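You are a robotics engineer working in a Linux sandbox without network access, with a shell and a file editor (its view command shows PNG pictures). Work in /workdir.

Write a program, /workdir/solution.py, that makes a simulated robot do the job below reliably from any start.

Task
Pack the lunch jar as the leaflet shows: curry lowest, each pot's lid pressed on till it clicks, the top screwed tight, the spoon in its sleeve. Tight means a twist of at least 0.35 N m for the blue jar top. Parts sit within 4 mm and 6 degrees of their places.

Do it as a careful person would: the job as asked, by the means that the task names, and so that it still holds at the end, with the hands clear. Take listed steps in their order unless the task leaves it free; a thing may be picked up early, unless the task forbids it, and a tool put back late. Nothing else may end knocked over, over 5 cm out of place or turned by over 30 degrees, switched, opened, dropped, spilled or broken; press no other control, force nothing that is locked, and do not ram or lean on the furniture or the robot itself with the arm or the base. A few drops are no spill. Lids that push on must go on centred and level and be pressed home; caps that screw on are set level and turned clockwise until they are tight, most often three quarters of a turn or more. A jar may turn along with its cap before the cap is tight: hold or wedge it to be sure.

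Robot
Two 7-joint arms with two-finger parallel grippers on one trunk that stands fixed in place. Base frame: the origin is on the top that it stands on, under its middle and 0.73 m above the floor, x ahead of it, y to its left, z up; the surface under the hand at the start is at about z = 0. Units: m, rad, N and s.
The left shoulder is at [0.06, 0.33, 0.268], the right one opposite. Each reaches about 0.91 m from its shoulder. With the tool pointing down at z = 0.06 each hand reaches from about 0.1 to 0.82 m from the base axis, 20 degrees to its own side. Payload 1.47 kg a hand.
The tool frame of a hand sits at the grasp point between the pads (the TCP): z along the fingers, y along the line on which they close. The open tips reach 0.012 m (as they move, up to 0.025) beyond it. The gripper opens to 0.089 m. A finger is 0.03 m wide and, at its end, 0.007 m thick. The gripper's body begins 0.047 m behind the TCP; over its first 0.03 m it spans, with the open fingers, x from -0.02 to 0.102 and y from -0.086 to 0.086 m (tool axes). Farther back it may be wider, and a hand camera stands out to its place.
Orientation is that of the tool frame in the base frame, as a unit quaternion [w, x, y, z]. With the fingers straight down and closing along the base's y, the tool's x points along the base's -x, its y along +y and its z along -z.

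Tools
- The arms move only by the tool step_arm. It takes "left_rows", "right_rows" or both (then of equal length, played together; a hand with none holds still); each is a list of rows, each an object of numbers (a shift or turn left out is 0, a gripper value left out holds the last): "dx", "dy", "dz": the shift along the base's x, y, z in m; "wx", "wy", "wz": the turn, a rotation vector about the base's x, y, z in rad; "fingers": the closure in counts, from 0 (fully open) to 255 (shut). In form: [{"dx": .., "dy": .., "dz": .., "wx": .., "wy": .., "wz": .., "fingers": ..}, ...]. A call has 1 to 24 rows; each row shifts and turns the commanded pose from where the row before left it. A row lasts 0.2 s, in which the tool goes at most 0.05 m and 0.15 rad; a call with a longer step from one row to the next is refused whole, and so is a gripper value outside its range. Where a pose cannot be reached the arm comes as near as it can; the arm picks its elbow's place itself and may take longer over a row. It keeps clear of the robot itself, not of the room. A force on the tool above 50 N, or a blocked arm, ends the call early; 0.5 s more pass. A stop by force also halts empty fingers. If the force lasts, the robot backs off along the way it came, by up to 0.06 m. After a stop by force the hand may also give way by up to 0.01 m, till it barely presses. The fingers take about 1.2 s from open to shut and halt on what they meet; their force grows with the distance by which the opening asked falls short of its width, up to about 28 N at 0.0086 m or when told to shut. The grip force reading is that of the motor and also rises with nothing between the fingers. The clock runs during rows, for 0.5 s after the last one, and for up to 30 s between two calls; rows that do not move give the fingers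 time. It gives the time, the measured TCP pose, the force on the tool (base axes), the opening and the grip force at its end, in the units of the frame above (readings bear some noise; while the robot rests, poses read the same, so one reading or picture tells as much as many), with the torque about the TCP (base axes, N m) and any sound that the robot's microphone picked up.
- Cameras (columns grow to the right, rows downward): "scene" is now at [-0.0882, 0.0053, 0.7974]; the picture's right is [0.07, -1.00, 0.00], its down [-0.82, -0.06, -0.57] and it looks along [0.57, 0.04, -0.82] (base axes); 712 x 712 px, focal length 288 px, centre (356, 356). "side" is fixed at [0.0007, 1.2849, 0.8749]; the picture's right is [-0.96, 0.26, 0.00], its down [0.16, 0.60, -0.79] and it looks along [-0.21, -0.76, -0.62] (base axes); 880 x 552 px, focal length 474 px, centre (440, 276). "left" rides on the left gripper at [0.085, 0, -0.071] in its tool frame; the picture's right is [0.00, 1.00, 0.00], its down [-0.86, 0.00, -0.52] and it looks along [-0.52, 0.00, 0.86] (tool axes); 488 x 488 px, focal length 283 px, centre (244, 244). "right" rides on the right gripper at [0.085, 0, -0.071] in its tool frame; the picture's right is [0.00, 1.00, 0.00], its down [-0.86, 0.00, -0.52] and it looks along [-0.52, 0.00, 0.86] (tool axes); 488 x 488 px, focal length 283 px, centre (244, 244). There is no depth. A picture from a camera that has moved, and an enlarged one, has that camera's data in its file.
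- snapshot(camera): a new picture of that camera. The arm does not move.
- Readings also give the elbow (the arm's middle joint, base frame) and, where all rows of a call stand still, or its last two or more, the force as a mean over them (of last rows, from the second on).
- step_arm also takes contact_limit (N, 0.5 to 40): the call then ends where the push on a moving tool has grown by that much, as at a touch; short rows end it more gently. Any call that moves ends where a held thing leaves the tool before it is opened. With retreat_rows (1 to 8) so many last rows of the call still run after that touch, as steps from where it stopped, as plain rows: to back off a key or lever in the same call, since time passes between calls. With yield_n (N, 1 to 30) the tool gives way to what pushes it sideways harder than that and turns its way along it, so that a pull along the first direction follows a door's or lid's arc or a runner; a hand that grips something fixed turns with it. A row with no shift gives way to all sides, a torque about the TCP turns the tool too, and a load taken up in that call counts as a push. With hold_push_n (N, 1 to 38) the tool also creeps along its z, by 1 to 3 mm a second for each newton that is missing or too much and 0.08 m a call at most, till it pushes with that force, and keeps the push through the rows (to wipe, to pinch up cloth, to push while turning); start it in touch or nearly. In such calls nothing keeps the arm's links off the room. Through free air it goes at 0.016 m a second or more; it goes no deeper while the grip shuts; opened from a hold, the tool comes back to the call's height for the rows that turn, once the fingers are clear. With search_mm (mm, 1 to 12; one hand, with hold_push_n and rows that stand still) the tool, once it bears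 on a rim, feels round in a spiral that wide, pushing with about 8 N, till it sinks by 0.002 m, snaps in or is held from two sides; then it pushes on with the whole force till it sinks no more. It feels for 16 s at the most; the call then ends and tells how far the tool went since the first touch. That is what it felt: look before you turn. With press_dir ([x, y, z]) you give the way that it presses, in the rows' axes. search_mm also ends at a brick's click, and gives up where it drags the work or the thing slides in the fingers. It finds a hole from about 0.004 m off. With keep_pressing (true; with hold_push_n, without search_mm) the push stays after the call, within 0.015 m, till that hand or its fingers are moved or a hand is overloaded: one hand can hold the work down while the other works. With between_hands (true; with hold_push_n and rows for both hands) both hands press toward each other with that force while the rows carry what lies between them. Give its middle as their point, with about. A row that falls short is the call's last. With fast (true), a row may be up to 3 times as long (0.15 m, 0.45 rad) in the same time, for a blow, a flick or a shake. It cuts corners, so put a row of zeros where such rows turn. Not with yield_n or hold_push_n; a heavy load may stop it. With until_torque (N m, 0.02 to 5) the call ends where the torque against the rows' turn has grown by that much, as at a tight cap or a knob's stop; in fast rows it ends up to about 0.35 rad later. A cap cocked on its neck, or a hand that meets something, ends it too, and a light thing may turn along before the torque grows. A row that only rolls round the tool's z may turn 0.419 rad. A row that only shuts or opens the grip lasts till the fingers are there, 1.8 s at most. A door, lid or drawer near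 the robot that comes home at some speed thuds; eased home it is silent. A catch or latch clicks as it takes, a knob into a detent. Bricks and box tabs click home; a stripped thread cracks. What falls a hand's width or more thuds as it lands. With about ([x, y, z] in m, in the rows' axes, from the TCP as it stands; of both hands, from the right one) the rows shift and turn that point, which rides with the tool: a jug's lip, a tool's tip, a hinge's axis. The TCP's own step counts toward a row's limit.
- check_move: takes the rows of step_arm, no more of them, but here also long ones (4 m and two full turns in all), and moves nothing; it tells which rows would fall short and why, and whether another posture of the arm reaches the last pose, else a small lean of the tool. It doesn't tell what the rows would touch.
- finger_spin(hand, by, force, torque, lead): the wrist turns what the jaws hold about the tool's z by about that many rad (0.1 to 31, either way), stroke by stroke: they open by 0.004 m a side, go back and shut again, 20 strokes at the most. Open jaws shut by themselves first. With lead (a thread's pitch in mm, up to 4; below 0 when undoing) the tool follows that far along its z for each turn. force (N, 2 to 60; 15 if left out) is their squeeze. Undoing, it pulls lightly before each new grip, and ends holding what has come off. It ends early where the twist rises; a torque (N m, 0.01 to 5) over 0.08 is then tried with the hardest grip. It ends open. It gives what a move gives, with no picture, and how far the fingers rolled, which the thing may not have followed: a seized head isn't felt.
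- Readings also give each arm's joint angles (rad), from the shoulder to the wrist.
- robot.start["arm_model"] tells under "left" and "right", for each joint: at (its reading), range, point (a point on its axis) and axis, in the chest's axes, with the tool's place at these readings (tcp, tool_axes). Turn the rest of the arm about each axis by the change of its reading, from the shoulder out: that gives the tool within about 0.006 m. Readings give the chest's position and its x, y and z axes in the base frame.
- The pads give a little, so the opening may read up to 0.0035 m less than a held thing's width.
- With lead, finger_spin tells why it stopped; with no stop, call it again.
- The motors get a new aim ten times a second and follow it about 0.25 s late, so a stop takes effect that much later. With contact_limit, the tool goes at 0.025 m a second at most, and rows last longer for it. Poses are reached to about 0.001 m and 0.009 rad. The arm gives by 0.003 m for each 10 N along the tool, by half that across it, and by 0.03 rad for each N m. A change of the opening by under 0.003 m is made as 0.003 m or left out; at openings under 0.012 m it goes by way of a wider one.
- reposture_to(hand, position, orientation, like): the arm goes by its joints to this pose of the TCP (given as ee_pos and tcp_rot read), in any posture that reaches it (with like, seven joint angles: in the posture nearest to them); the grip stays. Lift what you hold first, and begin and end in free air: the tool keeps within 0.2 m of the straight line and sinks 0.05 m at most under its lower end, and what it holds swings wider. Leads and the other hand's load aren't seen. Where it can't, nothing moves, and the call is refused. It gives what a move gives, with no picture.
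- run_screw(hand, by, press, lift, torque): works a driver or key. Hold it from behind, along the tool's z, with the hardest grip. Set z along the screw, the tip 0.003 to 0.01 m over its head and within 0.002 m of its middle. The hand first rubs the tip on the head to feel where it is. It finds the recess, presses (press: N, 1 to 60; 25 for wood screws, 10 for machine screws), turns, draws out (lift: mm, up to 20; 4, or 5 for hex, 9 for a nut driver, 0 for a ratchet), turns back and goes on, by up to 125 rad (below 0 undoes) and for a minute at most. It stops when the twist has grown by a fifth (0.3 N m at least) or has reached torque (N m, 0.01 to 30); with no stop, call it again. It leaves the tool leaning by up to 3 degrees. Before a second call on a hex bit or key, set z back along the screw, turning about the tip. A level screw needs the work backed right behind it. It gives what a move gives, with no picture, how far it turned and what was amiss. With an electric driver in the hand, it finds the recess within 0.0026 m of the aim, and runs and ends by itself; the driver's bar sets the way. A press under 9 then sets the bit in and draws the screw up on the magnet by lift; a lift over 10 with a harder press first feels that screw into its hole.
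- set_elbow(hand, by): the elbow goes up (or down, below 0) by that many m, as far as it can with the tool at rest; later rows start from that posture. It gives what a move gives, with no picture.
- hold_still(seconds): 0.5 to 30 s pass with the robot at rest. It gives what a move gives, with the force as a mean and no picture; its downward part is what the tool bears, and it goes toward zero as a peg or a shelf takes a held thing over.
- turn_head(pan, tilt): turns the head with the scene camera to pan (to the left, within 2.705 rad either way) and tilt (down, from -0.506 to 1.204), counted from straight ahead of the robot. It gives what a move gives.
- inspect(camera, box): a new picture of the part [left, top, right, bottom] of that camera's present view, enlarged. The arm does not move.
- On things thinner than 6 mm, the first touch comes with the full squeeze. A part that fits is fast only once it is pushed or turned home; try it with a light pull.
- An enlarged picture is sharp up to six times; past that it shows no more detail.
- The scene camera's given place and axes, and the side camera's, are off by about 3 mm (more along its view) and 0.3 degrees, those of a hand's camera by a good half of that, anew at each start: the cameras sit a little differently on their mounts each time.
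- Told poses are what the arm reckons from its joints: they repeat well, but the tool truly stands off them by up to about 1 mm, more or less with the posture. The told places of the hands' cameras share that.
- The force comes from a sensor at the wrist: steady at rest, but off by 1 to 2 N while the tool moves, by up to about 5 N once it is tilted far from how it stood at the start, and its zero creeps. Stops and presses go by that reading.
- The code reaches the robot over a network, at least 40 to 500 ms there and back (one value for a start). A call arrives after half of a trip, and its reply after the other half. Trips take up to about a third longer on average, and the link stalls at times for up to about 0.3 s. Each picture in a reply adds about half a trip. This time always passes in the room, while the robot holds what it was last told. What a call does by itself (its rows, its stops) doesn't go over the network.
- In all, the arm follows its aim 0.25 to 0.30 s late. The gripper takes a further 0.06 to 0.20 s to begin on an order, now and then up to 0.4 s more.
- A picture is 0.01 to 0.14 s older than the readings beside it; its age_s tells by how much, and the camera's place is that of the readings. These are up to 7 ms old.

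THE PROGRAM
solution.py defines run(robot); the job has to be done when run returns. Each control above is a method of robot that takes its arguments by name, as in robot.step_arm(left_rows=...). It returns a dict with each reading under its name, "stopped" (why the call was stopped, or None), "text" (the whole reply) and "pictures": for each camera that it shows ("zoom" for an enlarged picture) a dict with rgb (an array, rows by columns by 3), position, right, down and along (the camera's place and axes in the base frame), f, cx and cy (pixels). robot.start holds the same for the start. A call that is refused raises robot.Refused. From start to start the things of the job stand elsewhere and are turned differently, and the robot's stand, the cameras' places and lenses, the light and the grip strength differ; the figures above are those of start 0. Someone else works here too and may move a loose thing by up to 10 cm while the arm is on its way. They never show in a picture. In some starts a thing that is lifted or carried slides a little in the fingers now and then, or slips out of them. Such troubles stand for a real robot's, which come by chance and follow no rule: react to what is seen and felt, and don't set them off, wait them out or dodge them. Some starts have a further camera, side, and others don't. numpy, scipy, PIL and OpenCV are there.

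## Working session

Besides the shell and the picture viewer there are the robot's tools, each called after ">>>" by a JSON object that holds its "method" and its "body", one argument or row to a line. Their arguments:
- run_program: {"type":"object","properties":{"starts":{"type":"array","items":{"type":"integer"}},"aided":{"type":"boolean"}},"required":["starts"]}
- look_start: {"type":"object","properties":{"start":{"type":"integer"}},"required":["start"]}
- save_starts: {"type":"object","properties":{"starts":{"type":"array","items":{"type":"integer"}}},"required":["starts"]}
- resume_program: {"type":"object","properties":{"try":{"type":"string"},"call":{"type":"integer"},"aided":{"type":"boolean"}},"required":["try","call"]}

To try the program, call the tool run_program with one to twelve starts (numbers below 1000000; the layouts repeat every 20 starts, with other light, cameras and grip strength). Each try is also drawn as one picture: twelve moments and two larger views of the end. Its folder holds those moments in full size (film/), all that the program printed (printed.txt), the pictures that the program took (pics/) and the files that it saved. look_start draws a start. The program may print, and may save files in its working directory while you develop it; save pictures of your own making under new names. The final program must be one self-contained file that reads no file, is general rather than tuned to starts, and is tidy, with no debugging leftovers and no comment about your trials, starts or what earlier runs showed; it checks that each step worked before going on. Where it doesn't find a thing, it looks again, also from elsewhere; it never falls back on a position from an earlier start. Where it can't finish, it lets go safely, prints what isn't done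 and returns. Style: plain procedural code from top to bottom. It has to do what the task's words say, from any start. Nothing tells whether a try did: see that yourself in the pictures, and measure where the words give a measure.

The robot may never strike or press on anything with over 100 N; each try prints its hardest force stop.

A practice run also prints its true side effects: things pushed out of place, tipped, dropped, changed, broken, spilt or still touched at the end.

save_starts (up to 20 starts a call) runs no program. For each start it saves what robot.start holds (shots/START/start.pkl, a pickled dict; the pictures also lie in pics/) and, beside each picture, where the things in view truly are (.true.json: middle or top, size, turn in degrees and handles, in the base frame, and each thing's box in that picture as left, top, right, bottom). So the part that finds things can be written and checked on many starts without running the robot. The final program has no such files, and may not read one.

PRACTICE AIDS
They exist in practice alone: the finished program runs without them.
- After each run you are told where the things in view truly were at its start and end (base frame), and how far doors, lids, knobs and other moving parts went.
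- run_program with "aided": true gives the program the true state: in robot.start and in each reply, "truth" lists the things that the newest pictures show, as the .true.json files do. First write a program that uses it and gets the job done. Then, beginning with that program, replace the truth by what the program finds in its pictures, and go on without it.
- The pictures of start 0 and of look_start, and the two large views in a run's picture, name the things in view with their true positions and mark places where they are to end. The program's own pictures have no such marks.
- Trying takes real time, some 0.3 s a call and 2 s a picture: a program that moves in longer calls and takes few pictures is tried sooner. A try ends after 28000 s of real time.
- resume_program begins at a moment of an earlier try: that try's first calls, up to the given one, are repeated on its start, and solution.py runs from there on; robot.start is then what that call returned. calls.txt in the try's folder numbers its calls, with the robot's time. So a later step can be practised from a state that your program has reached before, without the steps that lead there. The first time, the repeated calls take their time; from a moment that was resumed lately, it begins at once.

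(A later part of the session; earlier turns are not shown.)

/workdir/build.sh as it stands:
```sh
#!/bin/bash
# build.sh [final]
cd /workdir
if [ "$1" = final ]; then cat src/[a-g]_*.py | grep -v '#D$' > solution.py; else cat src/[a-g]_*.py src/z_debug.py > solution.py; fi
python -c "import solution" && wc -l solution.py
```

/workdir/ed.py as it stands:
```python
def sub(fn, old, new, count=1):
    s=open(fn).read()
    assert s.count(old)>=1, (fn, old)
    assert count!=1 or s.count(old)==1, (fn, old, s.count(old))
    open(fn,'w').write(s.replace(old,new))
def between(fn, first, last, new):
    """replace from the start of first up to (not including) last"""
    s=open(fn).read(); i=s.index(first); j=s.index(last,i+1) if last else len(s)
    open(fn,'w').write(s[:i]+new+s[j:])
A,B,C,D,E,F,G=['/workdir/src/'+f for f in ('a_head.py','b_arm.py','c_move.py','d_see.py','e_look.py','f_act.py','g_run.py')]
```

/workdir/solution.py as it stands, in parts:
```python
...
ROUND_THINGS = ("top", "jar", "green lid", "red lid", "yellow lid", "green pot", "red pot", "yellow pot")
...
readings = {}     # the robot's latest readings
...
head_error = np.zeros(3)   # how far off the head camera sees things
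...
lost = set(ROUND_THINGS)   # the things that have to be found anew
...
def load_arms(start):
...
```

```bash
cd /workdir && for d in runs/052_start*; do echo "$d snaps=$(grep -c snap $d/log.txt) twist=$(grep twist $d/log.txt | tail -1 | sed 's/.*\] \([0-9.]*\) \[.*/\1/') stops=$(grep -c "'stopped" $d/log.txt) elbow=$(grep -c ELBOW $d/log.txt) unlike=$(grep -c UNLIKE $d/log.txt) refused=$(grep -c REFUSED $d/log.txt) $(grep TROUBLE $d/log.txt | tr '\n' ';')"; done; echo; grep -n -B14 -A22 TROUBLE runs/052_start271/log.txt | cut -c1-200; cat runs/052_start260/printed.txt | head -20
```

```text
runs/052_start260 snaps=3 twist=0.55 stops=11 elbow=0 unlike=0 refused=0 
runs/052_start261 snaps=3 twist=0.55 stops=11 elbow=0 unlike=1 refused=0 
runs/052_start262 snaps=3 twist=0.58 stops=10 elbow=0 unlike=2 refused=0 
runs/052_start263 snaps=3 twist=0.55 stops=9 elbow=0 unlike=1 refused=0 
runs/052_start264 snaps=3 twist=0.56 stops=9 elbow=0 unlike=0 refused=0 
runs/052_start265 snaps=3 twist=0.58 stops=10 elbow=1 unlike=1 refused=0 
runs/052_start266 snaps=3 twist=0.62 stops=9 elbow=1 unlike=2 refused=0 
runs/052_start267 snaps=3 twist=0.55 stops=12 elbow=1 unlike=1 refused=0 
runs/052_start268 snaps=3 twist=0.57 stops=12 elbow=0 unlike=1 refused=0 
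runs/052_start269 snaps=3 twist=0.63 stops=16 elbow=0 unlike=3 refused=0 151 284s TROUBLE the red lid slipped from the fingers;
runs/052_start270 snaps=3 twist=0.55 stops=12 elbow=0 unlike=1 refused=0 
runs/052_start271 snaps=3 twist=0.55 stops=11 elbow=0 unlike=0 refused=0 97 180s TROUBLE the green lid does not stay put in the fingers;

44-80 154s measure green lid [0.4038 0.3046 0.0117] yaw -13.6 tilt 0.5 score 0.77 moved [0.2 0.1 0.3] 
45-84 162s weight 0.43
46-85 162s load green lid 0.57 [ 0.1  0.8 30. ] tilt [ 0.3 -0.4] w 0.014 
47-85 162s plan to place the green lid left 0.1 [ 0.39  0.02  0.    2.55 -0.01  0.57 -0.12] tilt 0
48-88 166s load green lid 0.66 [ 0.5  1.3 29.9] tilt [0.3 0.2] w 0.014 
49-88 166s measure green pot [0.4189 0.1828 0.012 ] yaw 0.0 tilt 0.0 score 0.71 moved [ 1.6 -1.4  0. ] 
50-91 172s load green lid 0.63 [ 1.   0.7 30.4] tilt [ 2. -0.] w 0.014 
51-91 172s measure green pot [0.4188 0.1829 0.012 ] yaw 0.0 tilt 0.0 score 0.58 moved [-0.1  0.1  0. ] 
52-93 175s load green lid 0.61 [ 0.3  0.7 29.5] tilt [ 0.1 -0.1] w 0.014 
53-93 175s measure green pot [0.4185 0.183  0.012 ] yaw 0.0 tilt 0.0 score 0.59 moved [-0.2  0.1  0. ] 
54-95 177s load green lid 0.65 [ 1.3  0.4 30. ] tilt [ 2.2 -0.2] w 0.014 
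55-95 177s measure green pot [0.4188 0.1832 0.012 ] yaw 0.0 tilt 0.0 score 0.54 moved [0.2 0.2 0. ] 
56-97 180s load green lid 0.62 [ 0.9  0.5 29.7] tilt [ 0.2 -0.2] w 0.014 
57-97 180s measure green pot [0.4189 0.1832 0.012 ] yaw 0.0 tilt 0.0 score 0.59 moved [0.1 0.  0. ] 
58:97 180s TROUBLE the green lid does not stay put in the fingers
59-101 184s found top [ 0.4149 -0.0867  0.012 ] yaw 0.0 tilt 0.0 score 1.11 
60-101 184s found jar [0.3307 0.064  0.012 ] yaw 0.0 tilt 0.0 score 0.84 
61-101 184s found red lid [ 0.2079 -0.212   0.012 ] yaw 22.3 tilt 13.7 score 1.03 
62-101 184s found green pot [0.4173 0.1841 0.012 ] yaw 0.0 tilt 0.0 score 0.64 
63-101 184s found red pot [ 0.2833 -0.0848  0.012 ] yaw 0.0 tilt 0.0 score 0.82 
64-101 184s plan to place the green lid left 3.2 [ 0.39  0.02  0.    2.55 -0.01  0.57  0.92] tilt 0
65-103 189s load green lid 0.94 [ 0.7  0.1 30. ] tilt [ 0. -0.] w 0.014 
66-103 189s measure green pot [0.4193 0.183  0.012 ] yaw 0.0 tilt 0.0 score 0.75 moved [ 2.  -1.1  0. ] 
67-106 197s load green lid 0.92 [ 0.   0.5 29.7] tilt [ 0.3 -0.1] w 0.014 
68-106 197s measure green pot [0.419  0.1828 0.012 ] yaw 0.0 tilt 0.0 score 0.50 moved [-0.3 -0.2  0. ] 
69-107 201s    step_arm ['stopped in row 11 (left hand): the force on the tool changed by as much as was a'] [0.4186, 0.1827, 0.0768] [0.2, 0.0, -0.4] 0.014
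70-107 201s lid short 0.0091
71-108 220s felt : [0.0019, 0.002, 0.0001]
72-111 224s plan to press the green lid left 0.1 [0.39 0.04 0.   2.53 0.01 0.57 0.9 ] tilt 1
73-115 227s measure green lid [0.4212 0.184  0.038 ] yaw 29.8 tilt 1.4 score 1.16 moved [ 2.2  1.2 -0. ] 
74-117 232s measure green lid [0.4214 0.184  0.0388] yaw 29.6 tilt 0.7 score 1.08 moved [0.2 0.  0.8] 
75-118 236s    step_arm ['stopped in row 12 (left hand): the force on the tool changed by as much as was a'] [0.4211, 0.184, 0.067] [-0.1, 0.4, 0.5] 0.0281
76-119 239s    step_arm ['heard: snap'] [0.4234, 0.1824, 0.0651] [-3.8, 0.2, 24.6] 0.026
77-120 240s    step_arm ['stopped in row 2 (left hand): the held thing left the tool; the commanded pose i'] [0.4177, 0.1853, 0.091] [-0.2, 0.3, -0.3] 0.0276
78-121 242s plan to lift the green pot left 0.1 [ 0.38  0.03  0.    2.53 -0.    0.58  0.9 ] tilt 0
79-125 245s measure green lid [0.4222 0.1839 0.0371] yaw 29.5 tilt 1.0 score 1.17 moved [ 0.8 -0.1 -1.7] 
80-128 251s measure green lid [0.4219 0.1839 0.0374] yaw 29.5 tilt 1.0 score 1.11 moved [-0.3 -0.   0.3] 
```

View /workdir/runs/052_start271/film.png

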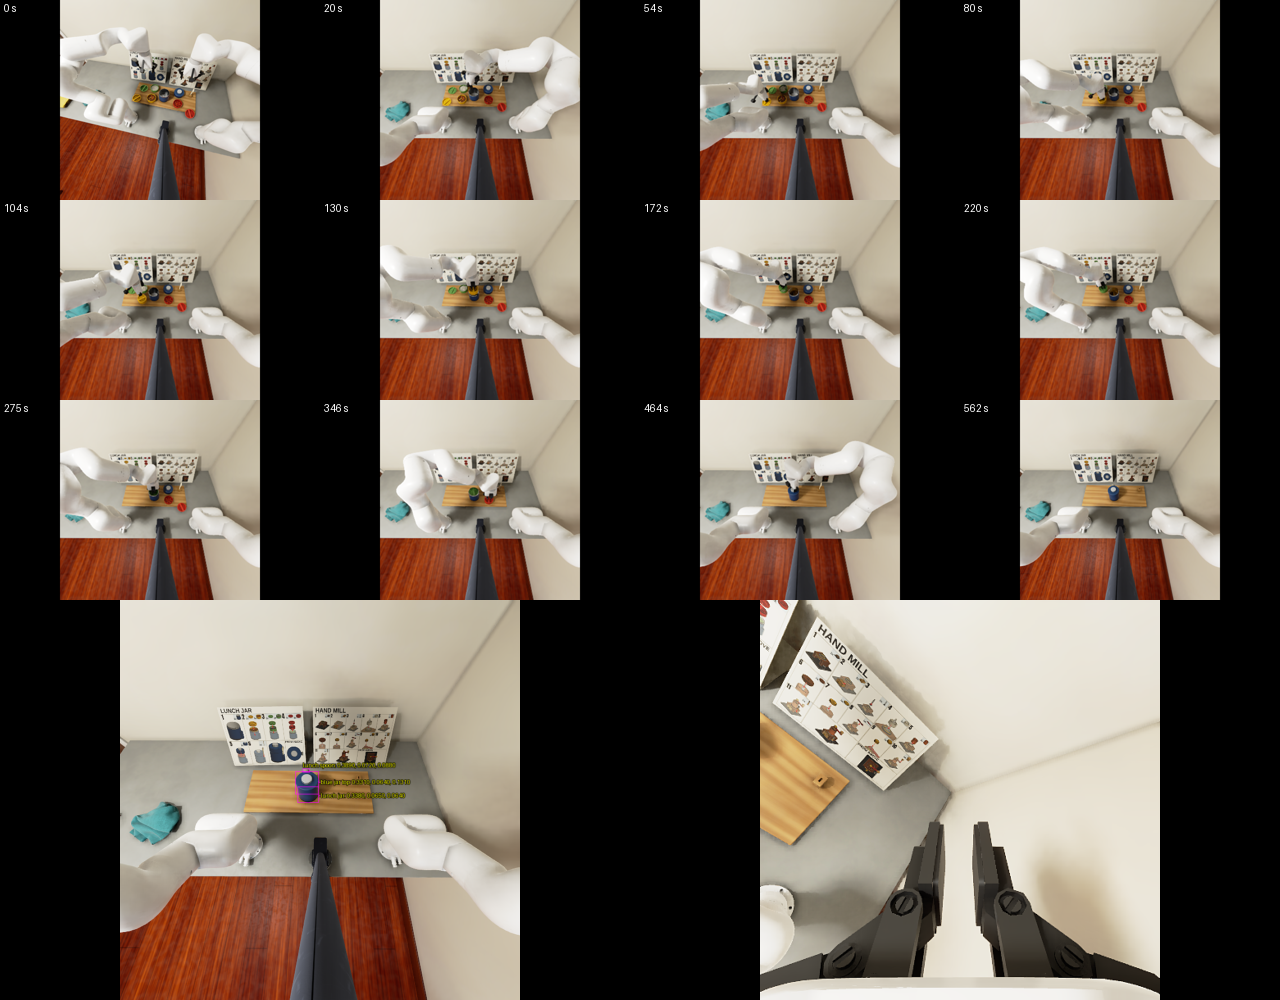

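```bash
cd /workdir; ls pics | head -30; for d in runs/052_start26[567]; do grep -h "ELBOW" $d/log.txt; done; grep -h UNLIKE runs/052_start*/log.txt | head -20
```

```text
all_scene.png
f1.png
h1.png
m.png
m2.png
prof.png
sv.png
1 2s ELBOW reposture_to [0.036, -0.5168, 0.499] [ 1.26 -0.81 -0.7   2.18 -0.48  1.63 -2.43]
1 2s ELBOW reposture_to [0.088, -0.5259, 0.4899] [ 1.51 -0.83 -0.86  2.06 -0.6   1.68 -2.38]
1 2s ELBOW reposture_to [0.1011, -0.505, 0.5052] [ 1.57 -0.75 -0.89  1.93 -0.56  1.72 -2.4 ]
123 203s UNLIKE left [ 0.99  0.    0.05  2.07 -0.    1.07  1.3 ] [0.82 0.   0.22 2.07 0.   1.07 1.3 ]
11 25s UNLIKE right [ 0.96 -0.01  0.    2.09 -0.    1.06  0.  ] [ 0.81 -0.01  0.16  2.09  0.    1.06 -0.  ]
13 28s UNLIKE right [ 0.96 -0.01 -0.    2.09 -0.    1.06  2.1 ] [ 0.77 -0.01  0.2   2.09  0.    1.06  2.1 ]
11 21s UNLIKE right [ 0.97 -0.04 -0.    2.12  0.    1.06  2.1 ] [ 0.79 -0.04  0.18  2.12  0.01  1.06  2.09]
22 55s UNLIKE left [ 0.98 -0.03 -0.    2.11 -0.    1.06  2.1 ] [ 0.78 -0.03  0.2   2.1   0.    1.06  2.09]
20 46s UNLIKE left [ 1.   -0.   -0.    2.08 -0.    1.06  2.1 ] [ 0.82 -0.01  0.18  2.08  0.    1.06  2.1 ]
183 379s UNLIKE right [ 0.49 -0.    0.    2.24 -0.    0.9   1.53] [ 0.65 -0.   -0.16  2.24  0.    0.9   1.54]
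20 38s UNLIKE left [ 0.98 -0.03  0.    2.11 -0.    1.06  2.1 ] [ 0.78 -0.03  0.2   2.11  0.01  1.06  2.09]
119 197s UNLIKE left [ 0.94 -0.03  0.04  2.1   0.    1.07  2.55] [ 0.74 -0.03  0.23  2.1   0.01  1.07  2.54]
9 25s UNLIKE right [ 1.13  0.04  0.    2.03  0.    1.07 -2.1 ] [ 0.9   0.04  0.23  2.03 -0.01  1.08 -2.09]
11 28s UNLIKE right [ 1.13  0.04 -0.    2.03  0.    1.07 -0.  ] [ 0.91  0.04  0.22  2.02 -0.01  1.08  0.  ]
13 32s UNLIKE right [1.13 0.04 0.   2.03 0.   1.07 2.1 ] [ 0.92  0.04  0.21  2.03 -0.01  1.07  2.11]
20 43s UNLIKE left [ 0.92  0.    0.    2.07 -0.    1.06  2.1 ] [0.76 0.   0.16 2.08 0.   1.06 2.1 ]
```

```bash
cd /workdir && ./build.sh final && grep -n -i -E "dbg|#D|trace\(|pickle|open\(|truth|import " solution.py; awk 'length>120' solution.py | wc -l; python - <<'E'
import ast,re
src=open('solution.py').read()
t=ast.parse(src)
names=[]
for n in t.body:
    if isinstance(n,ast.FunctionDef): names.append(n.name)
    elif isinstance(n,ast.Assign):
        for tg in n.targets:
            names+= [x.id for x in ast.walk(tg) if isinstance(x,ast.Name)]
print('unused:',[n for n in names if len(re.findall(r'\b'+n+r'\b',src))<2])
# undefined names and unused locals
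import builtins
glob=set(names)|{'cv2','np','Rotation'}|set(dir(builtins))
for f in t.body:
    if isinstance(f,ast.FunctionDef):
        st={x.id for x in ast.walk(f) if isinstance(x,ast.Name) and isinstance(x.ctx,ast.Store)}|{a.arg for x in ast.walk(f) if isinstance(x,ast.arguments) for a in x.args+x.kwonlyargs+([x.kwarg] if x.kwarg else [])+([x.vararg] if x.vararg else [])}|{x.name for x in ast.walk(f) if isinstance(x,ast.ExceptHandler) and x.name}
        ld={x.id for x in ast.walk(f) if isinstance(x,ast.Name) and isinstance(x.ctx,ast.Load)}
        if ld-st-glob: print(f.name,'undefined',ld-st-glob)
        if st-ld-{'_'}: print(f.name,'unused local',st-ld-{'_'})
print('classes:',[n for n in ast.walk(t) if isinstance(n,ast.ClassDef)])
E
grep -n "#" solution.py | grep -v -- "-----" | cut -c1-150; md5sum solution.py; tail -22 solution.py
```

```text
1473 solution.py
8:import cv2
9:import numpy as np
10:from scipy.spatial.transform import Rotation
0
unused: ['run']
classes: []
12:ORDER = ("yellow", "green", "red")   # curry, rice, relish
15:# Sizes of the parts, in metres.
25:TOP_START, TOP_SEAT, THREAD_PITCH = 0.100, 0.0925, 0.004   # the top's foot over the jar's: set on, and tight
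32:TIGHTENING = 0.55   # N m, well over the 0.35 that counts as tight
33:TROUBLES = 10       # so many are put up with before the job is given up
35:# How colour changes across an edge, as a step in the logarithms of red, green and blue.
39:COLOUR_RANGE = {   # hue in degrees with its spread, and the least saturation
41:TABLE = ((0.08, -0.56), (0.62, 0.62))   # the part of the table that is searched
42:BATCH = 200   # so many poses are scored at once, which bounds the memory used
43:LOOKOUTS = ((0, 0.0), (1, 0.0), (-1, 0.0), (1, 2.5), (-1, -2.5))   # the board's end, and the camera's side
45:# The robot.
49:TIP_REACH = 0.024        # how far the half-shut fingertips stand out from the TCP
50:SPOON_GRIP = 0.118       # how far the TCP is from the spoon's tip when the pads hold its bowl
51:HANDOVER = np.array([0.4, 0.0, 0.24])   # free air between the arms
52:DEEPEST_IN_JAR = 0.033   # how far the TCP can go under the jar's rim before the fingers' links meet it
54:          (0.02, 0.0, -0.047), (0.02, 0.055, -0.047)]   # half width, way out from the pad, z
55:ELBOW_ROOM = {"left": 0.34, "right": 0.14}   # the right arm has a wall beside it
56:PARKED = np.array([0.0, -0.8, 0.0, 1.3, 0.0, 1.7])   # joint angles, but for the wrist's roll
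61:ANY_YAW = [(yaw, 0) for yaw in YAWS]   # yaws to choose from, each with its cost
63:readings = {}     # the robot's latest readings
64:arms = {}         # each arm's model and its camera's mounting error
65:head_error = np.zeros(3)   # how far off the head camera sees things
66:world = {}        # where each thing was last seen: the middle of its foot, and its axes
67:held = {}         # what is in a hand, and how it sits in the tool's axes
68:resting_on = {}   # for each thing that has been put in its place, what it is in or on
69:fastened = set()  # the lids that have clicked, and the top once it is tight
70:lost = set(ROUND_THINGS)   # the things that have to be found anew
71:fallen = set()    # the things that have slipped from the fingers and not been taken again
72:sounds = []       # what the microphone has picked up
73:tried = []        # the plans made so far, so that a second try comes from another side
261:    points += [(0.0, sy * (half + 0.044), -0.04) for sy in (-1, 1)]   # the fingers' knuckles
262:    points += [(x, y, z) for x in (0.07, 0.102) for y in (-0.02, 0.02) for z in (-0.055, -0.095)]   # the camera
312:    cramped = (joints[:, 3] > 3.0) & (np.abs(joints[:, 2]) > 0.5)   # the arm may then swing its elbow round
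495:# An edge is a row of four vectors: a point, the edge's direction, the side that it shows
496:# from (zero: any) and the colour on its left less that on its right.
1407:    lowest = TOP_SEAT + TOP_DISC + 0.004 + TIP_REACH - SPOON_GRIP   # the fingertips stay over the top
1413:    set_fingers(robot, hand, 0.0)   # a pinch at the end of its bowl sets the spoon square in the slot
6639b902a01f068bf00066f2c640f728  solution.py
            put_back(robot)
    for hand in HANDS:
        if hand != held.get("hand"):
            park(robot, hand)


def run(robot):
    readings.update(robot.start)
    load_arms(robot.start)
    for tries_left in range(TROUBLES, -1, -1):
        try:
            draw_back(robot, for_good=not tries_left)
            if not (tries_left and still_to_do()):
                break
            survey(robot)
            while still_to_do():
                _, action, *arguments = still_to_do()[0]
                action(robot, *arguments)
        except RuntimeError as trouble:
            print(f"Trouble: {trouble}"[:120])
    for words, *_ in still_to_do():
        print("Not done:", words)
```

```bash
cd /workdir && python - <<'E'
from ed import *
sub(G,'''def run(robot):
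    readings.update(robot.start)
    load_arms(robot.start)
''','''def start_afresh(robot):
    """Begin with what the robot tells of itself, and with nothing known of the things."""
    for memory in (readings, world, held, resting_on, fastened, fallen, sounds, tried):
        memory.clear()
    lost.update(ROUND_THINGS)
    head_error[:] = 0.0
    readings.update(robot.start)
    load_arms(robot.start)


def run(robot):
    start_afresh(robot)
''')
E
./build.sh final && tail -30 solution.py && md5sum solution.py && cp solution.py /tmp/solution_final_a.py
```

```text
1482 solution.py
    for hand in HANDS:
        if hand != held.get("hand"):
            park(robot, hand)


def start_afresh(robot):
    """Begin with what the robot tells of itself, and with nothing known of the things."""
    for memory in (readings, world, held, resting_on, fastened, fallen, sounds, tried):
        memory.clear()
    lost.update(ROUND_THINGS)
    head_error[:] = 0.0
    readings.update(robot.start)
    load_arms(robot.start)


def run(robot):
    start_afresh(robot)
    for tries_left in range(TROUBLES, -1, -1):
        try:
            draw_back(robot, for_good=not tries_left)
            if not (tries_left and still_to_do()):
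                break
            survey(robot)
            while still_to_do():
                _, action, *arguments = still_to_do()[0]
                action(robot, *arguments)
        except RuntimeError as trouble:
            print(f"Trouble: {trouble}"[:120])
    for words, *_ in still_to_do():
        print("Not done:", words)
914db41f57d194debb04c90f5c58274c  solution.py
```

>>> {"method": "run_program", "body": {
  "starts": [272,273,274,275,276,277,278,279,280,281,282,283]
}}

```text
start 272: the program ran to its end; ended at 481 s after 270 calls; force stops 0; side effects: none; picture: runs/053_start272/film.png
truly, at the start (base frame, m): lunch jar middle [0.364, -0.011, 0.064], turned 179.0 degrees; yellow curry pot middle [0.235, 0.125, 0.032], turned -90.0 degrees; green rice pot middle [0.362, 0.163, 0.03], turned -13.0 degrees; red relish pot middle [0.235, -0.145, 0.025], turned -90.0 degrees; lunch spoon middle [0.365, -0.264, 0.076], turned -90.0 degrees; yellow pot lid middle [0.21, 0.308, 0.019], turned 48.0 degrees; green pot lid middle [0.369, 0.292, 0.019], turned 67.0 degrees; red pot lid middle [0.255, -0.315, 0.019], turned 75.0 degrees; blue jar top middle [0.367, -0.168, 0.039], turned -90.0 degrees; lunch jar leaflet middle [0.565, 0.287, 0.133], turned -88.0 degrees; beech board middle [0.3, 0.0, 0.021], turned -90.0 degrees; hand mill leaflet middle [0.577, -0.22, 0.133], turned -90.0 degrees
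truly, at the end (base frame, m): lunch jar middle [0.365, -0.008, 0.064], turned 177.0 degrees; yellow curry pot middle [0.373, -0.008, 0.04], turned -124.0 degrees; green rice pot middle [0.372, -0.009, 0.082], turned -46.0 degrees; red relish pot middle [0.371, -0.01, 0.117], turned -3.0 degrees; lunch spoon middle [0.313, -0.006, 0.088], turned 177.0 degrees; yellow pot lid middle [0.373, -0.008, 0.057], turned -4.0 degrees; green pot lid middle [0.372, -0.009, 0.097], turned -3.0 degrees; red pot lid middle [0.371, -0.01, 0.127], turned 177.0 degrees; blue jar top middle [0.372, -0.009, 0.131], turned -88.0 degrees

start 273: the program ran to its end; ended at 625 s after 319 calls; force stops 0; side effects: none; picture: runs/053_start273/film.png
truly, at the start (base frame, m): lunch jar middle [0.265, 0.043, 0.064], turned -90.0 degrees; yellow curry pot middle [0.235, 0.175, 0.032], turned -90.0 degrees; green rice pot middle [0.381, 0.116, 0.03], turned 86.0 degrees; red relish pot middle [0.235, -0.095, 0.025], turned -90.0 degrees; lunch spoon middle [0.365, -0.214, 0.076], turned -90.0 degrees; yellow pot lid middle [0.22, 0.279, 0.019], turned 87.0 degrees; green pot lid middle [0.338, 0.297, 0.019], turned 93.0 degrees; red pot lid middle [0.223, -0.231, 0.019], turned -68.0 degrees; blue jar top middle [0.365, -0.095, 0.039], turned -90.0 degrees; hand mill leaflet middle [0.577, -0.17, 0.133], turned -90.0 degrees; lunch jar leaflet middle [0.566, 0.277, 0.133], turned -87.0 degrees; beech board middle [0.3, 0.05, 0.021], turned -90.0 degrees
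truly, at the end (base frame, m): lunch jar middle [0.267, 0.043, 0.064], turned -93.0 degrees; yellow curry pot middle [0.267, 0.051, 0.04], turned -93.0 degrees; green rice pot middle [0.268, 0.05, 0.082], turned -37.0 degrees; red relish pot middle [0.268, 0.05, 0.117], turned -93.0 degrees; lunch spoon middle [0.264, -0.01, 0.088], turned -93.0 degrees; yellow pot lid middle [0.267, 0.051, 0.057], turned 87.0 degrees; green pot lid middle [0.268, 0.05, 0.097], turned 87.0 degrees; red pot lid middle [0.268, 0.05, 0.127], turned -93.0 degrees; blue jar top middle [0.267, 0.05, 0.131], turned -91.0 degrees
Trouble: the green lid slipped from the fingers
Trouble: the top slipped from the fingers

start 274: the program ran to its end; ended at 524 s after 282 calls; force stops 0; side effects: none; picture: runs/053_start274/film.png
truly, at the start (base frame, m): lunch jar middle [0.265, -0.007, 0.064], turned -90.0 degrees; yellow curry pot middle [0.235, 0.125, 0.032], turned -90.0 degrees; green rice pot middle [0.416, 0.123, 0.03], turned -5.0 degrees; red relish pot middle [0.235, -0.145, 0.025], turned -90.0 degrees; lunch spoon middle [0.365, -0.264, 0.076], turned -90.0 degrees; yellow pot lid middle [0.221, 0.307, 0.019], turned 115.0 degrees; green pot lid middle [0.365, 0.25, 0.019], turned -90.0 degrees; red pot lid middle [0.195, -0.276, 0.019], turned -146.0 degrees; blue jar top middle [0.395, -0.178, 0.039], turned 115.0 degrees; hand mill leaflet middle [0.577, -0.22, 0.133], turned -90.0 degrees; lunch jar leaflet middle [0.577, 0.22, 0.133], turned -90.0 degrees; beech board middle [0.3, 0.0, 0.021], turned -90.0 degrees
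truly, at the end (base frame, m): lunch jar middle [0.264, -0.006, 0.064], turned -90.0 degrees; yellow curry pot middle [0.264, 0.002, 0.04], turned -91.0 degrees; green rice pot middle [0.264, 0.001, 0.082], turned -159.0 degrees; red relish pot middle [0.264, 0.002, 0.117], turned 27.0 degrees; lunch spoon middle [0.264, -0.059, 0.088], turned -90.0 degrees; yellow pot lid middle [0.264, 0.002, 0.057], turned -91.0 degrees; green pot lid middle [0.264, 0.001, 0.097], turned 89.0 degrees; red pot lid middle [0.264, 0.002, 0.127], turned -91.0 degrees; blue jar top middle [0.264, 0.001, 0.131], turned 148.0 degrees

start 275: the program ran to its end; ended at 506 s after 272 calls; force stops 0; side effects: none; picture: runs/053_start275/film.png
truly, at the start (base frame, m): lunch jar middle [0.314, -0.05, 0.064], turned -88.0 degrees; yellow curry pot middle [0.281, 0.081, 0.032], turned -88.0 degrees; green rice pot middle [0.446, 0.035, 0.03], turned 13.0 degrees; red relish pot middle [0.288, -0.189, 0.025], turned -88.0 degrees; lunch spoon middle [0.421, -0.305, 0.076], turned -88.0 degrees; yellow pot lid middle [0.205, 0.191, 0.017], turned 81.0 degrees; green pot lid middle [0.349, 0.255, 0.019], turned -174.0 degrees; red pot lid middle [0.253, -0.362, 0.019], turned -106.0 degrees; blue jar top middle [0.453, -0.124, 0.039], turned -168.0 degrees; hand mill leaflet middle [0.627, -0.27, 0.133], turned -90.0 degrees; beech board middle [0.349, -0.042, 0.021], turned -88.0 degrees; lunch jar leaflet middle [0.63, 0.182, 0.133], turned -89.0 degrees
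truly, at the end (base frame, m): lunch jar middle [0.314, -0.05, 0.064], turned -90.0 degrees; yellow curry pot middle [0.314, -0.044, 0.04], turned -118.0 degrees; green rice pot middle [0.315, -0.044, 0.082], turned -19.0 degrees; red relish pot middle [0.315, -0.044, 0.117], turned -89.0 degrees; lunch spoon middle [0.314, -0.104, 0.088], turned -90.0 degrees; yellow pot lid middle [0.314, -0.044, 0.057], turned 90.0 degrees; green pot lid middle [0.315, -0.044, 0.097], turned 90.0 degrees; red pot lid middle [0.315, -0.044, 0.127], turned -90.0 degrees; blue jar top middle [0.314, -0.043, 0.131], turned -133.0 degrees

start 276: the program ran to its end; ended at 486 s after 270 calls; force stops 0; side effects: none; picture: runs/053_start276/film.png
truly, at the start (base frame, m): lunch jar middle [0.315, 0.043, 0.064], turned -90.0 degrees; yellow curry pot middle [0.285, 0.175, 0.032], turned -90.0 degrees; green rice pot middle [0.457, 0.092, 0.03], turned 160.0 degrees; red relish pot middle [0.285, -0.095, 0.025], turned -90.0 degrees; lunch spoon middle [0.415, -0.214, 0.076], turned -90.0 degrees; yellow pot lid middle [0.281, 0.357, 0.019], turned -150.0 degrees; green pot lid middle [0.439, 0.292, 0.019], turned 147.0 degrees; red pot lid middle [0.236, -0.24, 0.019], turned -91.0 degrees; blue jar top middle [0.428, -0.097, 0.039], turned 4.0 degrees; hand mill leaflet middle [0.627, -0.17, 0.133], turned -90.0 degrees; lunch jar leaflet middle [0.627, 0.27, 0.133], turned -90.0 degrees; beech board middle [0.35, 0.05, 0.021], turned -90.0 degrees
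truly, at the end (base frame, m): lunch jar middle [0.314, 0.046, 0.064], turned -93.0 degrees; yellow curry pot middle [0.313, 0.053, 0.04], turned -91.0 degrees; green rice pot middle [0.314, 0.053, 0.082], turned 127.0 degrees; red relish pot middle [0.315, 0.053, 0.117], turned -93.0 degrees; lunch spoon middle [0.312, -0.007, 0.088], turned -92.0 degrees; yellow pot lid middle [0.313, 0.053, 0.057], turned -93.0 degrees; green pot lid middle [0.314, 0.053, 0.097], turned 87.0 degrees; red pot lid middle [0.315, 0.053, 0.127], turned -93.0 degrees; blue jar top middle [0.314, 0.053, 0.131], turned 33.0 degrees

start 277: the program ran to its end; ended at 560 s after 300 calls; force stops 0; side effects: none; picture: runs/053_start277/film.png
truly, at the start (base frame, m): lunch jar middle [0.264, 0.035, 0.064], turned -90.0 degrees; yellow curry pot middle [0.233, 0.167, 0.032], turned -90.0 degrees; green rice pot middle [0.409, 0.135, 0.03], turned -104.0 degrees; red relish pot middle [0.234, -0.103, 0.025], turned -90.0 degrees; lunch spoon middle [0.365, -0.221, 0.076], turned -90.0 degrees; yellow pot lid middle [0.234, 0.311, 0.019], turned -93.0 degrees; green pot lid middle [0.397, 0.314, 0.019], turned 5.0 degrees; red pot lid middle [0.187, -0.245, 0.019], turned 132.0 degrees; blue jar top middle [0.364, -0.102, 0.039], turned -90.0 degrees; hand mill leaflet middle [0.577, -0.17, 0.133], turned -90.0 degrees; beech board middle [0.298, 0.043, 0.021], turned -90.0 degrees; lunch jar leaflet middle [0.577, 0.27, 0.133], turned -90.0 degrees
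truly, at the end (base frame, m): lunch jar middle [0.262, 0.04, 0.064], turned -95.0 degrees; yellow curry pot middle [0.264, 0.047, 0.04], turned -96.0 degrees; green rice pot middle [0.263, 0.046, 0.082], turned -20.0 degrees; red relish pot middle [0.263, 0.046, 0.117], turned -96.0 degrees; lunch spoon middle [0.258, -0.012, 0.088], turned -95.0 degrees; yellow pot lid middle [0.264, 0.047, 0.057], turned -96.0 degrees; green pot lid middle [0.263, 0.046, 0.097], turned 84.0 degrees; red pot lid middle [0.263, 0.046, 0.127], turned 84.0 degrees; blue jar top middle [0.263, 0.046, 0.131], turned -65.0 degrees
Trouble: the yellow lid slipped from the fingers

start 278: the program ran to its end; ended at 516 s after 283 calls; force stops 0; side effects: none; picture: runs/053_start278/film.png
truly, at the start (base frame, m): lunch jar middle [0.265, -0.057, 0.064], turned -90.0 degrees; yellow curry pot middle [0.235, 0.075, 0.032], turned -90.0 degrees; green rice pot middle [0.365, 0.075, 0.03], turned -90.0 degrees; red relish pot middle [0.235, -0.195, 0.025], turned -90.0 degrees; lunch spoon middle [0.365, -0.314, 0.076], turned -90.0 degrees; yellow pot lid middle [0.261, 0.262, 0.019], turned 172.0 degrees; green pot lid middle [0.41, 0.266, 0.019], turned -12.0 degrees; red pot lid middle [0.235, -0.318, 0.019], turned -90.0 degrees; blue jar top middle [0.366, -0.223, 0.039], turned 21.0 degrees; hand mill leaflet middle [0.577, -0.27, 0.133], turned -90.0 degrees; lunch jar leaflet middle [0.577, 0.17, 0.133], turned -90.0 degrees; beech board middle [0.3, -0.05, 0.021], turned -90.0 degrees
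truly, at the end (base frame, m): lunch jar middle [0.265, -0.056, 0.064], turned -91.0 degrees; yellow curry pot middle [0.266, -0.048, 0.04], turned -90.0 degrees; green rice pot middle [0.265, -0.049, 0.082], turned -152.0 degrees; red relish pot middle [0.265, -0.049, 0.117], turned -61.0 degrees; lunch spoon middle [0.264, -0.109, 0.088], turned -91.0 degrees; yellow pot lid middle [0.266, -0.048, 0.057], turned -91.0 degrees; green pot lid middle [0.265, -0.049, 0.097], turned -91.0 degrees; red pot lid middle [0.265, -0.049, 0.127], turned 89.0 degrees; blue jar top middle [0.265, -0.049, 0.131], turned 55.0 degrees
Trouble: the red lid is not where it was

start 279: the program ran to its end; ended at 592 s after 266 calls; force stops 0; side effects: none; picture: runs/053_start279/film.png
truly, at the start (base frame, m): lunch jar middle [0.315, -0.057, 0.064], turned -90.0 degrees; yellow curry pot middle [0.285, 0.075, 0.032], turned -90.0 degrees; green rice pot middle [0.45, 0.014, 0.03], turned -79.0 degrees; red relish pot middle [0.285, -0.195, 0.025], turned -90.0 degrees; lunch spoon middle [0.415, -0.314, 0.076], turned -90.0 degrees; yellow pot lid middle [0.257, 0.237, 0.019], turned 167.0 degrees; green pot lid middle [0.425, 0.273, 0.019], turned -106.0 degrees; red pot lid middle [0.275, -0.366, 0.019], turned 127.0 degrees; blue jar top middle [0.46, -0.105, 0.039], turned -179.0 degrees; lunch jar leaflet middle [0.627, 0.17, 0.133], turned -90.0 degrees; beech board middle [0.35, -0.05, 0.021], turned -90.0 degrees; hand mill leaflet middle [0.627, -0.27, 0.133], turned -90.0 degrees
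truly, at the end (base frame, m): lunch jar middle [0.316, -0.055, 0.064], turned -89.0 degrees; yellow curry pot middle [0.316, -0.048, 0.04], turned -90.0 degrees; green rice pot middle [0.316, -0.049, 0.082], turned -49.0 degrees; red relish pot middle [0.316, -0.048, 0.117], turned -120.0 degrees; lunch spoon middle [0.317, -0.107, 0.088], turned -89.0 degrees; yellow pot lid middle [0.316, -0.048, 0.057], turned -90.0 degrees; green pot lid middle [0.316, -0.049, 0.097], turned -90.0 degrees; red pot lid middle [0.316, -0.048, 0.127], turned 91.0 degrees; blue jar top middle [0.316, -0.048, 0.131], turned -148.0 degrees

start 280: the program ran to its end; ended at 543 s after 275 calls; force stops 0; side effects: none; picture: runs/053_start280/film.png
truly, at the start (base frame, m): lunch jar middle [0.265, -0.007, 0.064], turned -90.0 degrees; yellow curry pot middle [0.235, 0.125, 0.032], turned -90.0 degrees; green rice pot middle [0.355, 0.134, 0.03], turned 89.0 degrees; red relish pot middle [0.235, -0.145, 0.025], turned -90.0 degrees; lunch spoon middle [0.365, -0.264, 0.076], turned -90.0 degrees; yellow pot lid middle [0.235, 0.25, 0.019], turned -90.0 degrees; green pot lid middle [0.371, 0.268, 0.019], turned 39.0 degrees; red pot lid middle [0.235, -0.268, 0.019], turned -90.0 degrees; blue jar top middle [0.379, -0.156, 0.039], turned 175.0 degrees; lunch jar leaflet middle [0.567, 0.284, 0.133], turned -92.0 degrees; hand mill leaflet middle [0.577, -0.22, 0.133], turned -90.0 degrees; beech board middle [0.3, 0.0, 0.021], turned -90.0 degrees
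truly, at the end (base frame, m): lunch jar middle [0.265, -0.005, 0.064], turned -93.0 degrees; yellow curry pot middle [0.265, 0.003, 0.04], turned -94.0 degrees; green rice pot middle [0.266, 0.002, 0.082], turned -4.0 degrees; red relish pot middle [0.266, 0.002, 0.117], turned -94.0 degrees; lunch spoon middle [0.262, -0.058, 0.088], turned -93.0 degrees; yellow pot lid middle [0.265, 0.003, 0.057], turned -94.0 degrees; green pot lid middle [0.266, 0.002, 0.097], turned -93.0 degrees; red pot lid middle [0.266, 0.002, 0.127], turned -94.0 degrees; blue jar top middle [0.265, 0.002, 0.131], turned -159.0 degrees

start 281: the program ran to its end; ended at 476 s after 270 calls; force stops 0; side effects: none; picture: runs/053_start281/film.png
truly, at the start (base frame, m): lunch jar middle [0.339, -0.062, 0.064], turned -165.0 degrees; yellow curry pot middle [0.235, 0.075, 0.032], turned -90.0 degrees; green rice pot middle [0.415, 0.067, 0.03], turned 93.0 degrees; red relish pot middle [0.235, -0.195, 0.025], turned -90.0 degrees; lunch spoon middle [0.365, -0.314, 0.076], turned -90.0 degrees; yellow pot lid middle [0.245, 0.252, 0.019], turned 59.0 degrees; green pot lid middle [0.414, 0.243, 0.019], turned -91.0 degrees; red pot lid middle [0.267, -0.351, 0.019], turned 6.0 degrees; blue jar top middle [0.391, -0.198, 0.039], turned -84.0 degrees; hand mill leaflet middle [0.577, -0.27, 0.133], turned -90.0 degrees; beech board middle [0.3, -0.05, 0.021], turned -90.0 degrees; lunch jar leaflet middle [0.577, 0.17, 0.133], turned -90.0 degrees
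truly, at the end (base frame, m): lunch jar middle [0.339, -0.061, 0.064], turned -166.0 degrees; yellow curry pot middle [0.347, -0.059, 0.04], turned -137.0 degrees; green rice pot middle [0.347, -0.06, 0.082], turned 42.0 degrees; red relish pot middle [0.347, -0.059, 0.117], turned 44.0 degrees; lunch spoon middle [0.289, -0.072, 0.088], turned -166.0 degrees; yellow pot lid middle [0.347, -0.059, 0.057], turned 13.0 degrees; green pot lid middle [0.347, -0.06, 0.097], turned -167.0 degrees; red pot lid middle [0.347, -0.059, 0.127], turned -166.0 degrees; blue jar top middle [0.346, -0.059, 0.131], turned -50.0 degrees

start 282: the program ran to its end; ended at 601 s after 279 calls; force stops 0; side effects: none; picture: runs/053_start282/film.png
truly, at the start (base frame, m): lunch jar middle [0.315, 0.043, 0.064], turned -90.0 degrees; yellow curry pot middle [0.285, 0.175, 0.032], turned -90.0 degrees; green rice pot middle [0.442, 0.078, 0.03], turned -24.0 degrees; red relish pot middle [0.285, -0.095, 0.025], turned -90.0 degrees; lunch spoon middle [0.415, -0.214, 0.076], turned -90.0 degrees; yellow pot lid middle [0.23, 0.286, 0.019], turned -170.0 degrees; green pot lid middle [0.457, 0.282, 0.019], turned 90.0 degrees; red pot lid middle [0.207, -0.223, 0.016], turned -79.0 degrees; blue jar top middle [0.439, -0.121, 0.039], turned -171.0 degrees; beech board middle [0.35, 0.05, 0.021], turned -90.0 degrees; hand mill leaflet middle [0.627, -0.17, 0.133], turned -90.0 degrees; lunch jar leaflet middle [0.63, 0.314, 0.133], turned -90.0 degrees
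truly, at the end (base frame, m): lunch jar middle [0.316, 0.045, 0.064], turned -87.0 degrees; yellow curry pot middle [0.316, 0.052, 0.04], turned -87.0 degrees; green rice pot middle [0.316, 0.051, 0.082], turned -142.0 degrees; red relish pot middle [0.316, 0.051, 0.117], turned -148.0 degrees; lunch spoon middle [0.318, -0.007, 0.088], turned -87.0 degrees; yellow pot lid middle [0.316, 0.052, 0.057], turned -88.0 degrees; green pot lid middle [0.316, 0.051, 0.097], turned -87.0 degrees; red pot lid middle [0.316, 0.051, 0.127], turned -87.0 degrees; blue jar top middle [0.315, 0.052, 0.131], turned -134.0 degrees

start 283: the program ran to its end; ended at 551 s after 272 calls; force stops 0; side effects: none; picture: runs/053_start283/film.png
truly, at the start (base frame, m): lunch jar middle [0.313, 0.042, 0.064], turned -90.0 degrees; yellow curry pot middle [0.283, 0.174, 0.032], turned -90.0 degrees; green rice pot middle [0.448, 0.077, 0.03], turned -123.0 degrees; red relish pot middle [0.283, -0.096, 0.025], turned -90.0 degrees; lunch spoon middle [0.413, -0.215, 0.076], turned -90.0 degrees; yellow pot lid middle [0.266, 0.316, 0.019], turned -124.0 degrees; green pot lid middle [0.443, 0.361, 0.019], turned -137.0 degrees; red pot lid middle [0.236, -0.262, 0.019], turned -139.0 degrees; blue jar top middle [0.413, -0.096, 0.039], turned -90.0 degrees; lunch jar leaflet middle [0.627, 0.27, 0.133], turned -90.0 degrees; beech board middle [0.348, 0.049, 0.021], turned -90.0 degrees; hand mill leaflet middle [0.627, -0.17, 0.133], turned -90.0 degrees
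truly, at the end (base frame, m): lunch jar middle [0.313, 0.043, 0.064], turned -92.0 degrees; yellow curry pot middle [0.314, 0.051, 0.04], turned -92.0 degrees; green rice pot middle [0.313, 0.05, 0.082], turned -125.0 degrees; red relish pot middle [0.313, 0.05, 0.117], turned -93.0 degrees; lunch spoon middle [0.312, -0.008, 0.088], turned -92.0 degrees; yellow pot lid middle [0.314, 0.051, 0.057], turned -93.0 degrees; green pot lid middle [0.313, 0.05, 0.097], turned -92.0 degrees; red pot lid middle [0.313, 0.05, 0.127], turned 87.0 degrees; blue jar top middle [0.313, 0.05, 0.131], turned -56.0 degrees
```

```bash
cd /workdir; ls runs/053_start273; head -c 1500 runs/053_start273/calls.txt; echo; grep -c . runs/053_start273/calls.txt; grep -n -i "snap\b\|heard" runs/053_start273/calls.txt | head; cat runs/053_start273/printed.txt; ls runs/053_start273/pics | tail -5; ls runs/053_start273/film
```

```text
calls.txt
film
film.png
pics
printed.txt
solution.py
1 2.0 s reposture_to
2 4.0 s reposture_to
3 5.2 s turn_head
4 5.3 s snapshot
5 5.5 s inspect
6 11.2 s step_arm
7 13.5 s reposture_to
8 13.6 s snapshot
9 16.8 s reposture_to
10 16.9 s snapshot
11 20.2 s reposture_to
12 20.3 s snapshot
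13 23.1 s step_arm
14 24.4 s step_arm
15 27.0 s reposture_to
16 29.3 s reposture_to
17 29.4 s snapshot
18 32.7 s reposture_to
19 32.8 s snapshot
20 36.0 s reposture_to
21 36.1 s snapshot
22 38.9 s step_arm
23 41.7 s reposture_to
24 45.7 s reposture_to
25 46.9 s step_arm
26 47.0 s snapshot
27 49.0 s hold_still
28 51.8 s step_arm
29 51.9 s snapshot
30 55.7 s step_arm
31 57.1 s step_arm
32 58.1 s step_arm
33 59.3 s hold_still
34 59.4 s snapshot
35 62.8 s step_arm
36 65.1 s reposture_to
37 65.2 s snapshot
38 68.1 s step_arm
39 71.8 s step_arm
40 72.0 s snapshot
41 76.9 s step_arm
42 77.7 s step_arm
43 78.9 s step_arm
44 80.2 s step_arm
45 81.6 s step_arm
46 82.6 s reposture_to
47 83.4 s step_arm
48 83.5 s snapshot
49 87.1 s step_arm
50 87.2 s snapshot
51 91.0 s step_arm
52 93.9 s step_arm
53 94.9 s step_arm
54 95.9 s step_arm
55 97.2 s step_arm
56 98.1 s reposture_to
57 98.9 s step_arm
58 99.0 s snapshot
59 100.9 s hold_still
60 103.8 s step_arm
61 104.0 s snapshot
62 107.8 s step_arm
63 109.3 s step_arm
64 110.3 s step_arm
65 111.4 s hold_still
66 111.5 s snapshot
67 114.7 s step_arm
68 116.9 s reposture_to
69 117.0 s snapshot
70 120.3 s step_arm
71 122.3 s step_arm
72 122.4 s snapshot
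73 129.2 s step_arm
74 130.0 s step_arm
75 132.6 s step_arm
76 1
318
Trouble: the green lid slipped from the fingers
Trouble: the top slipped from the fingers
336_right.png
346_right.json
346_right.png
360_left.json
360_left.png
00_0s.png
01_17s.png
02_47s.png
03_77s.png
04_104s.png
05_136s.png
06_172s.png
07_247s.png
08_307s.png
09_385s.png
10_515s.png
11_625s.png
```

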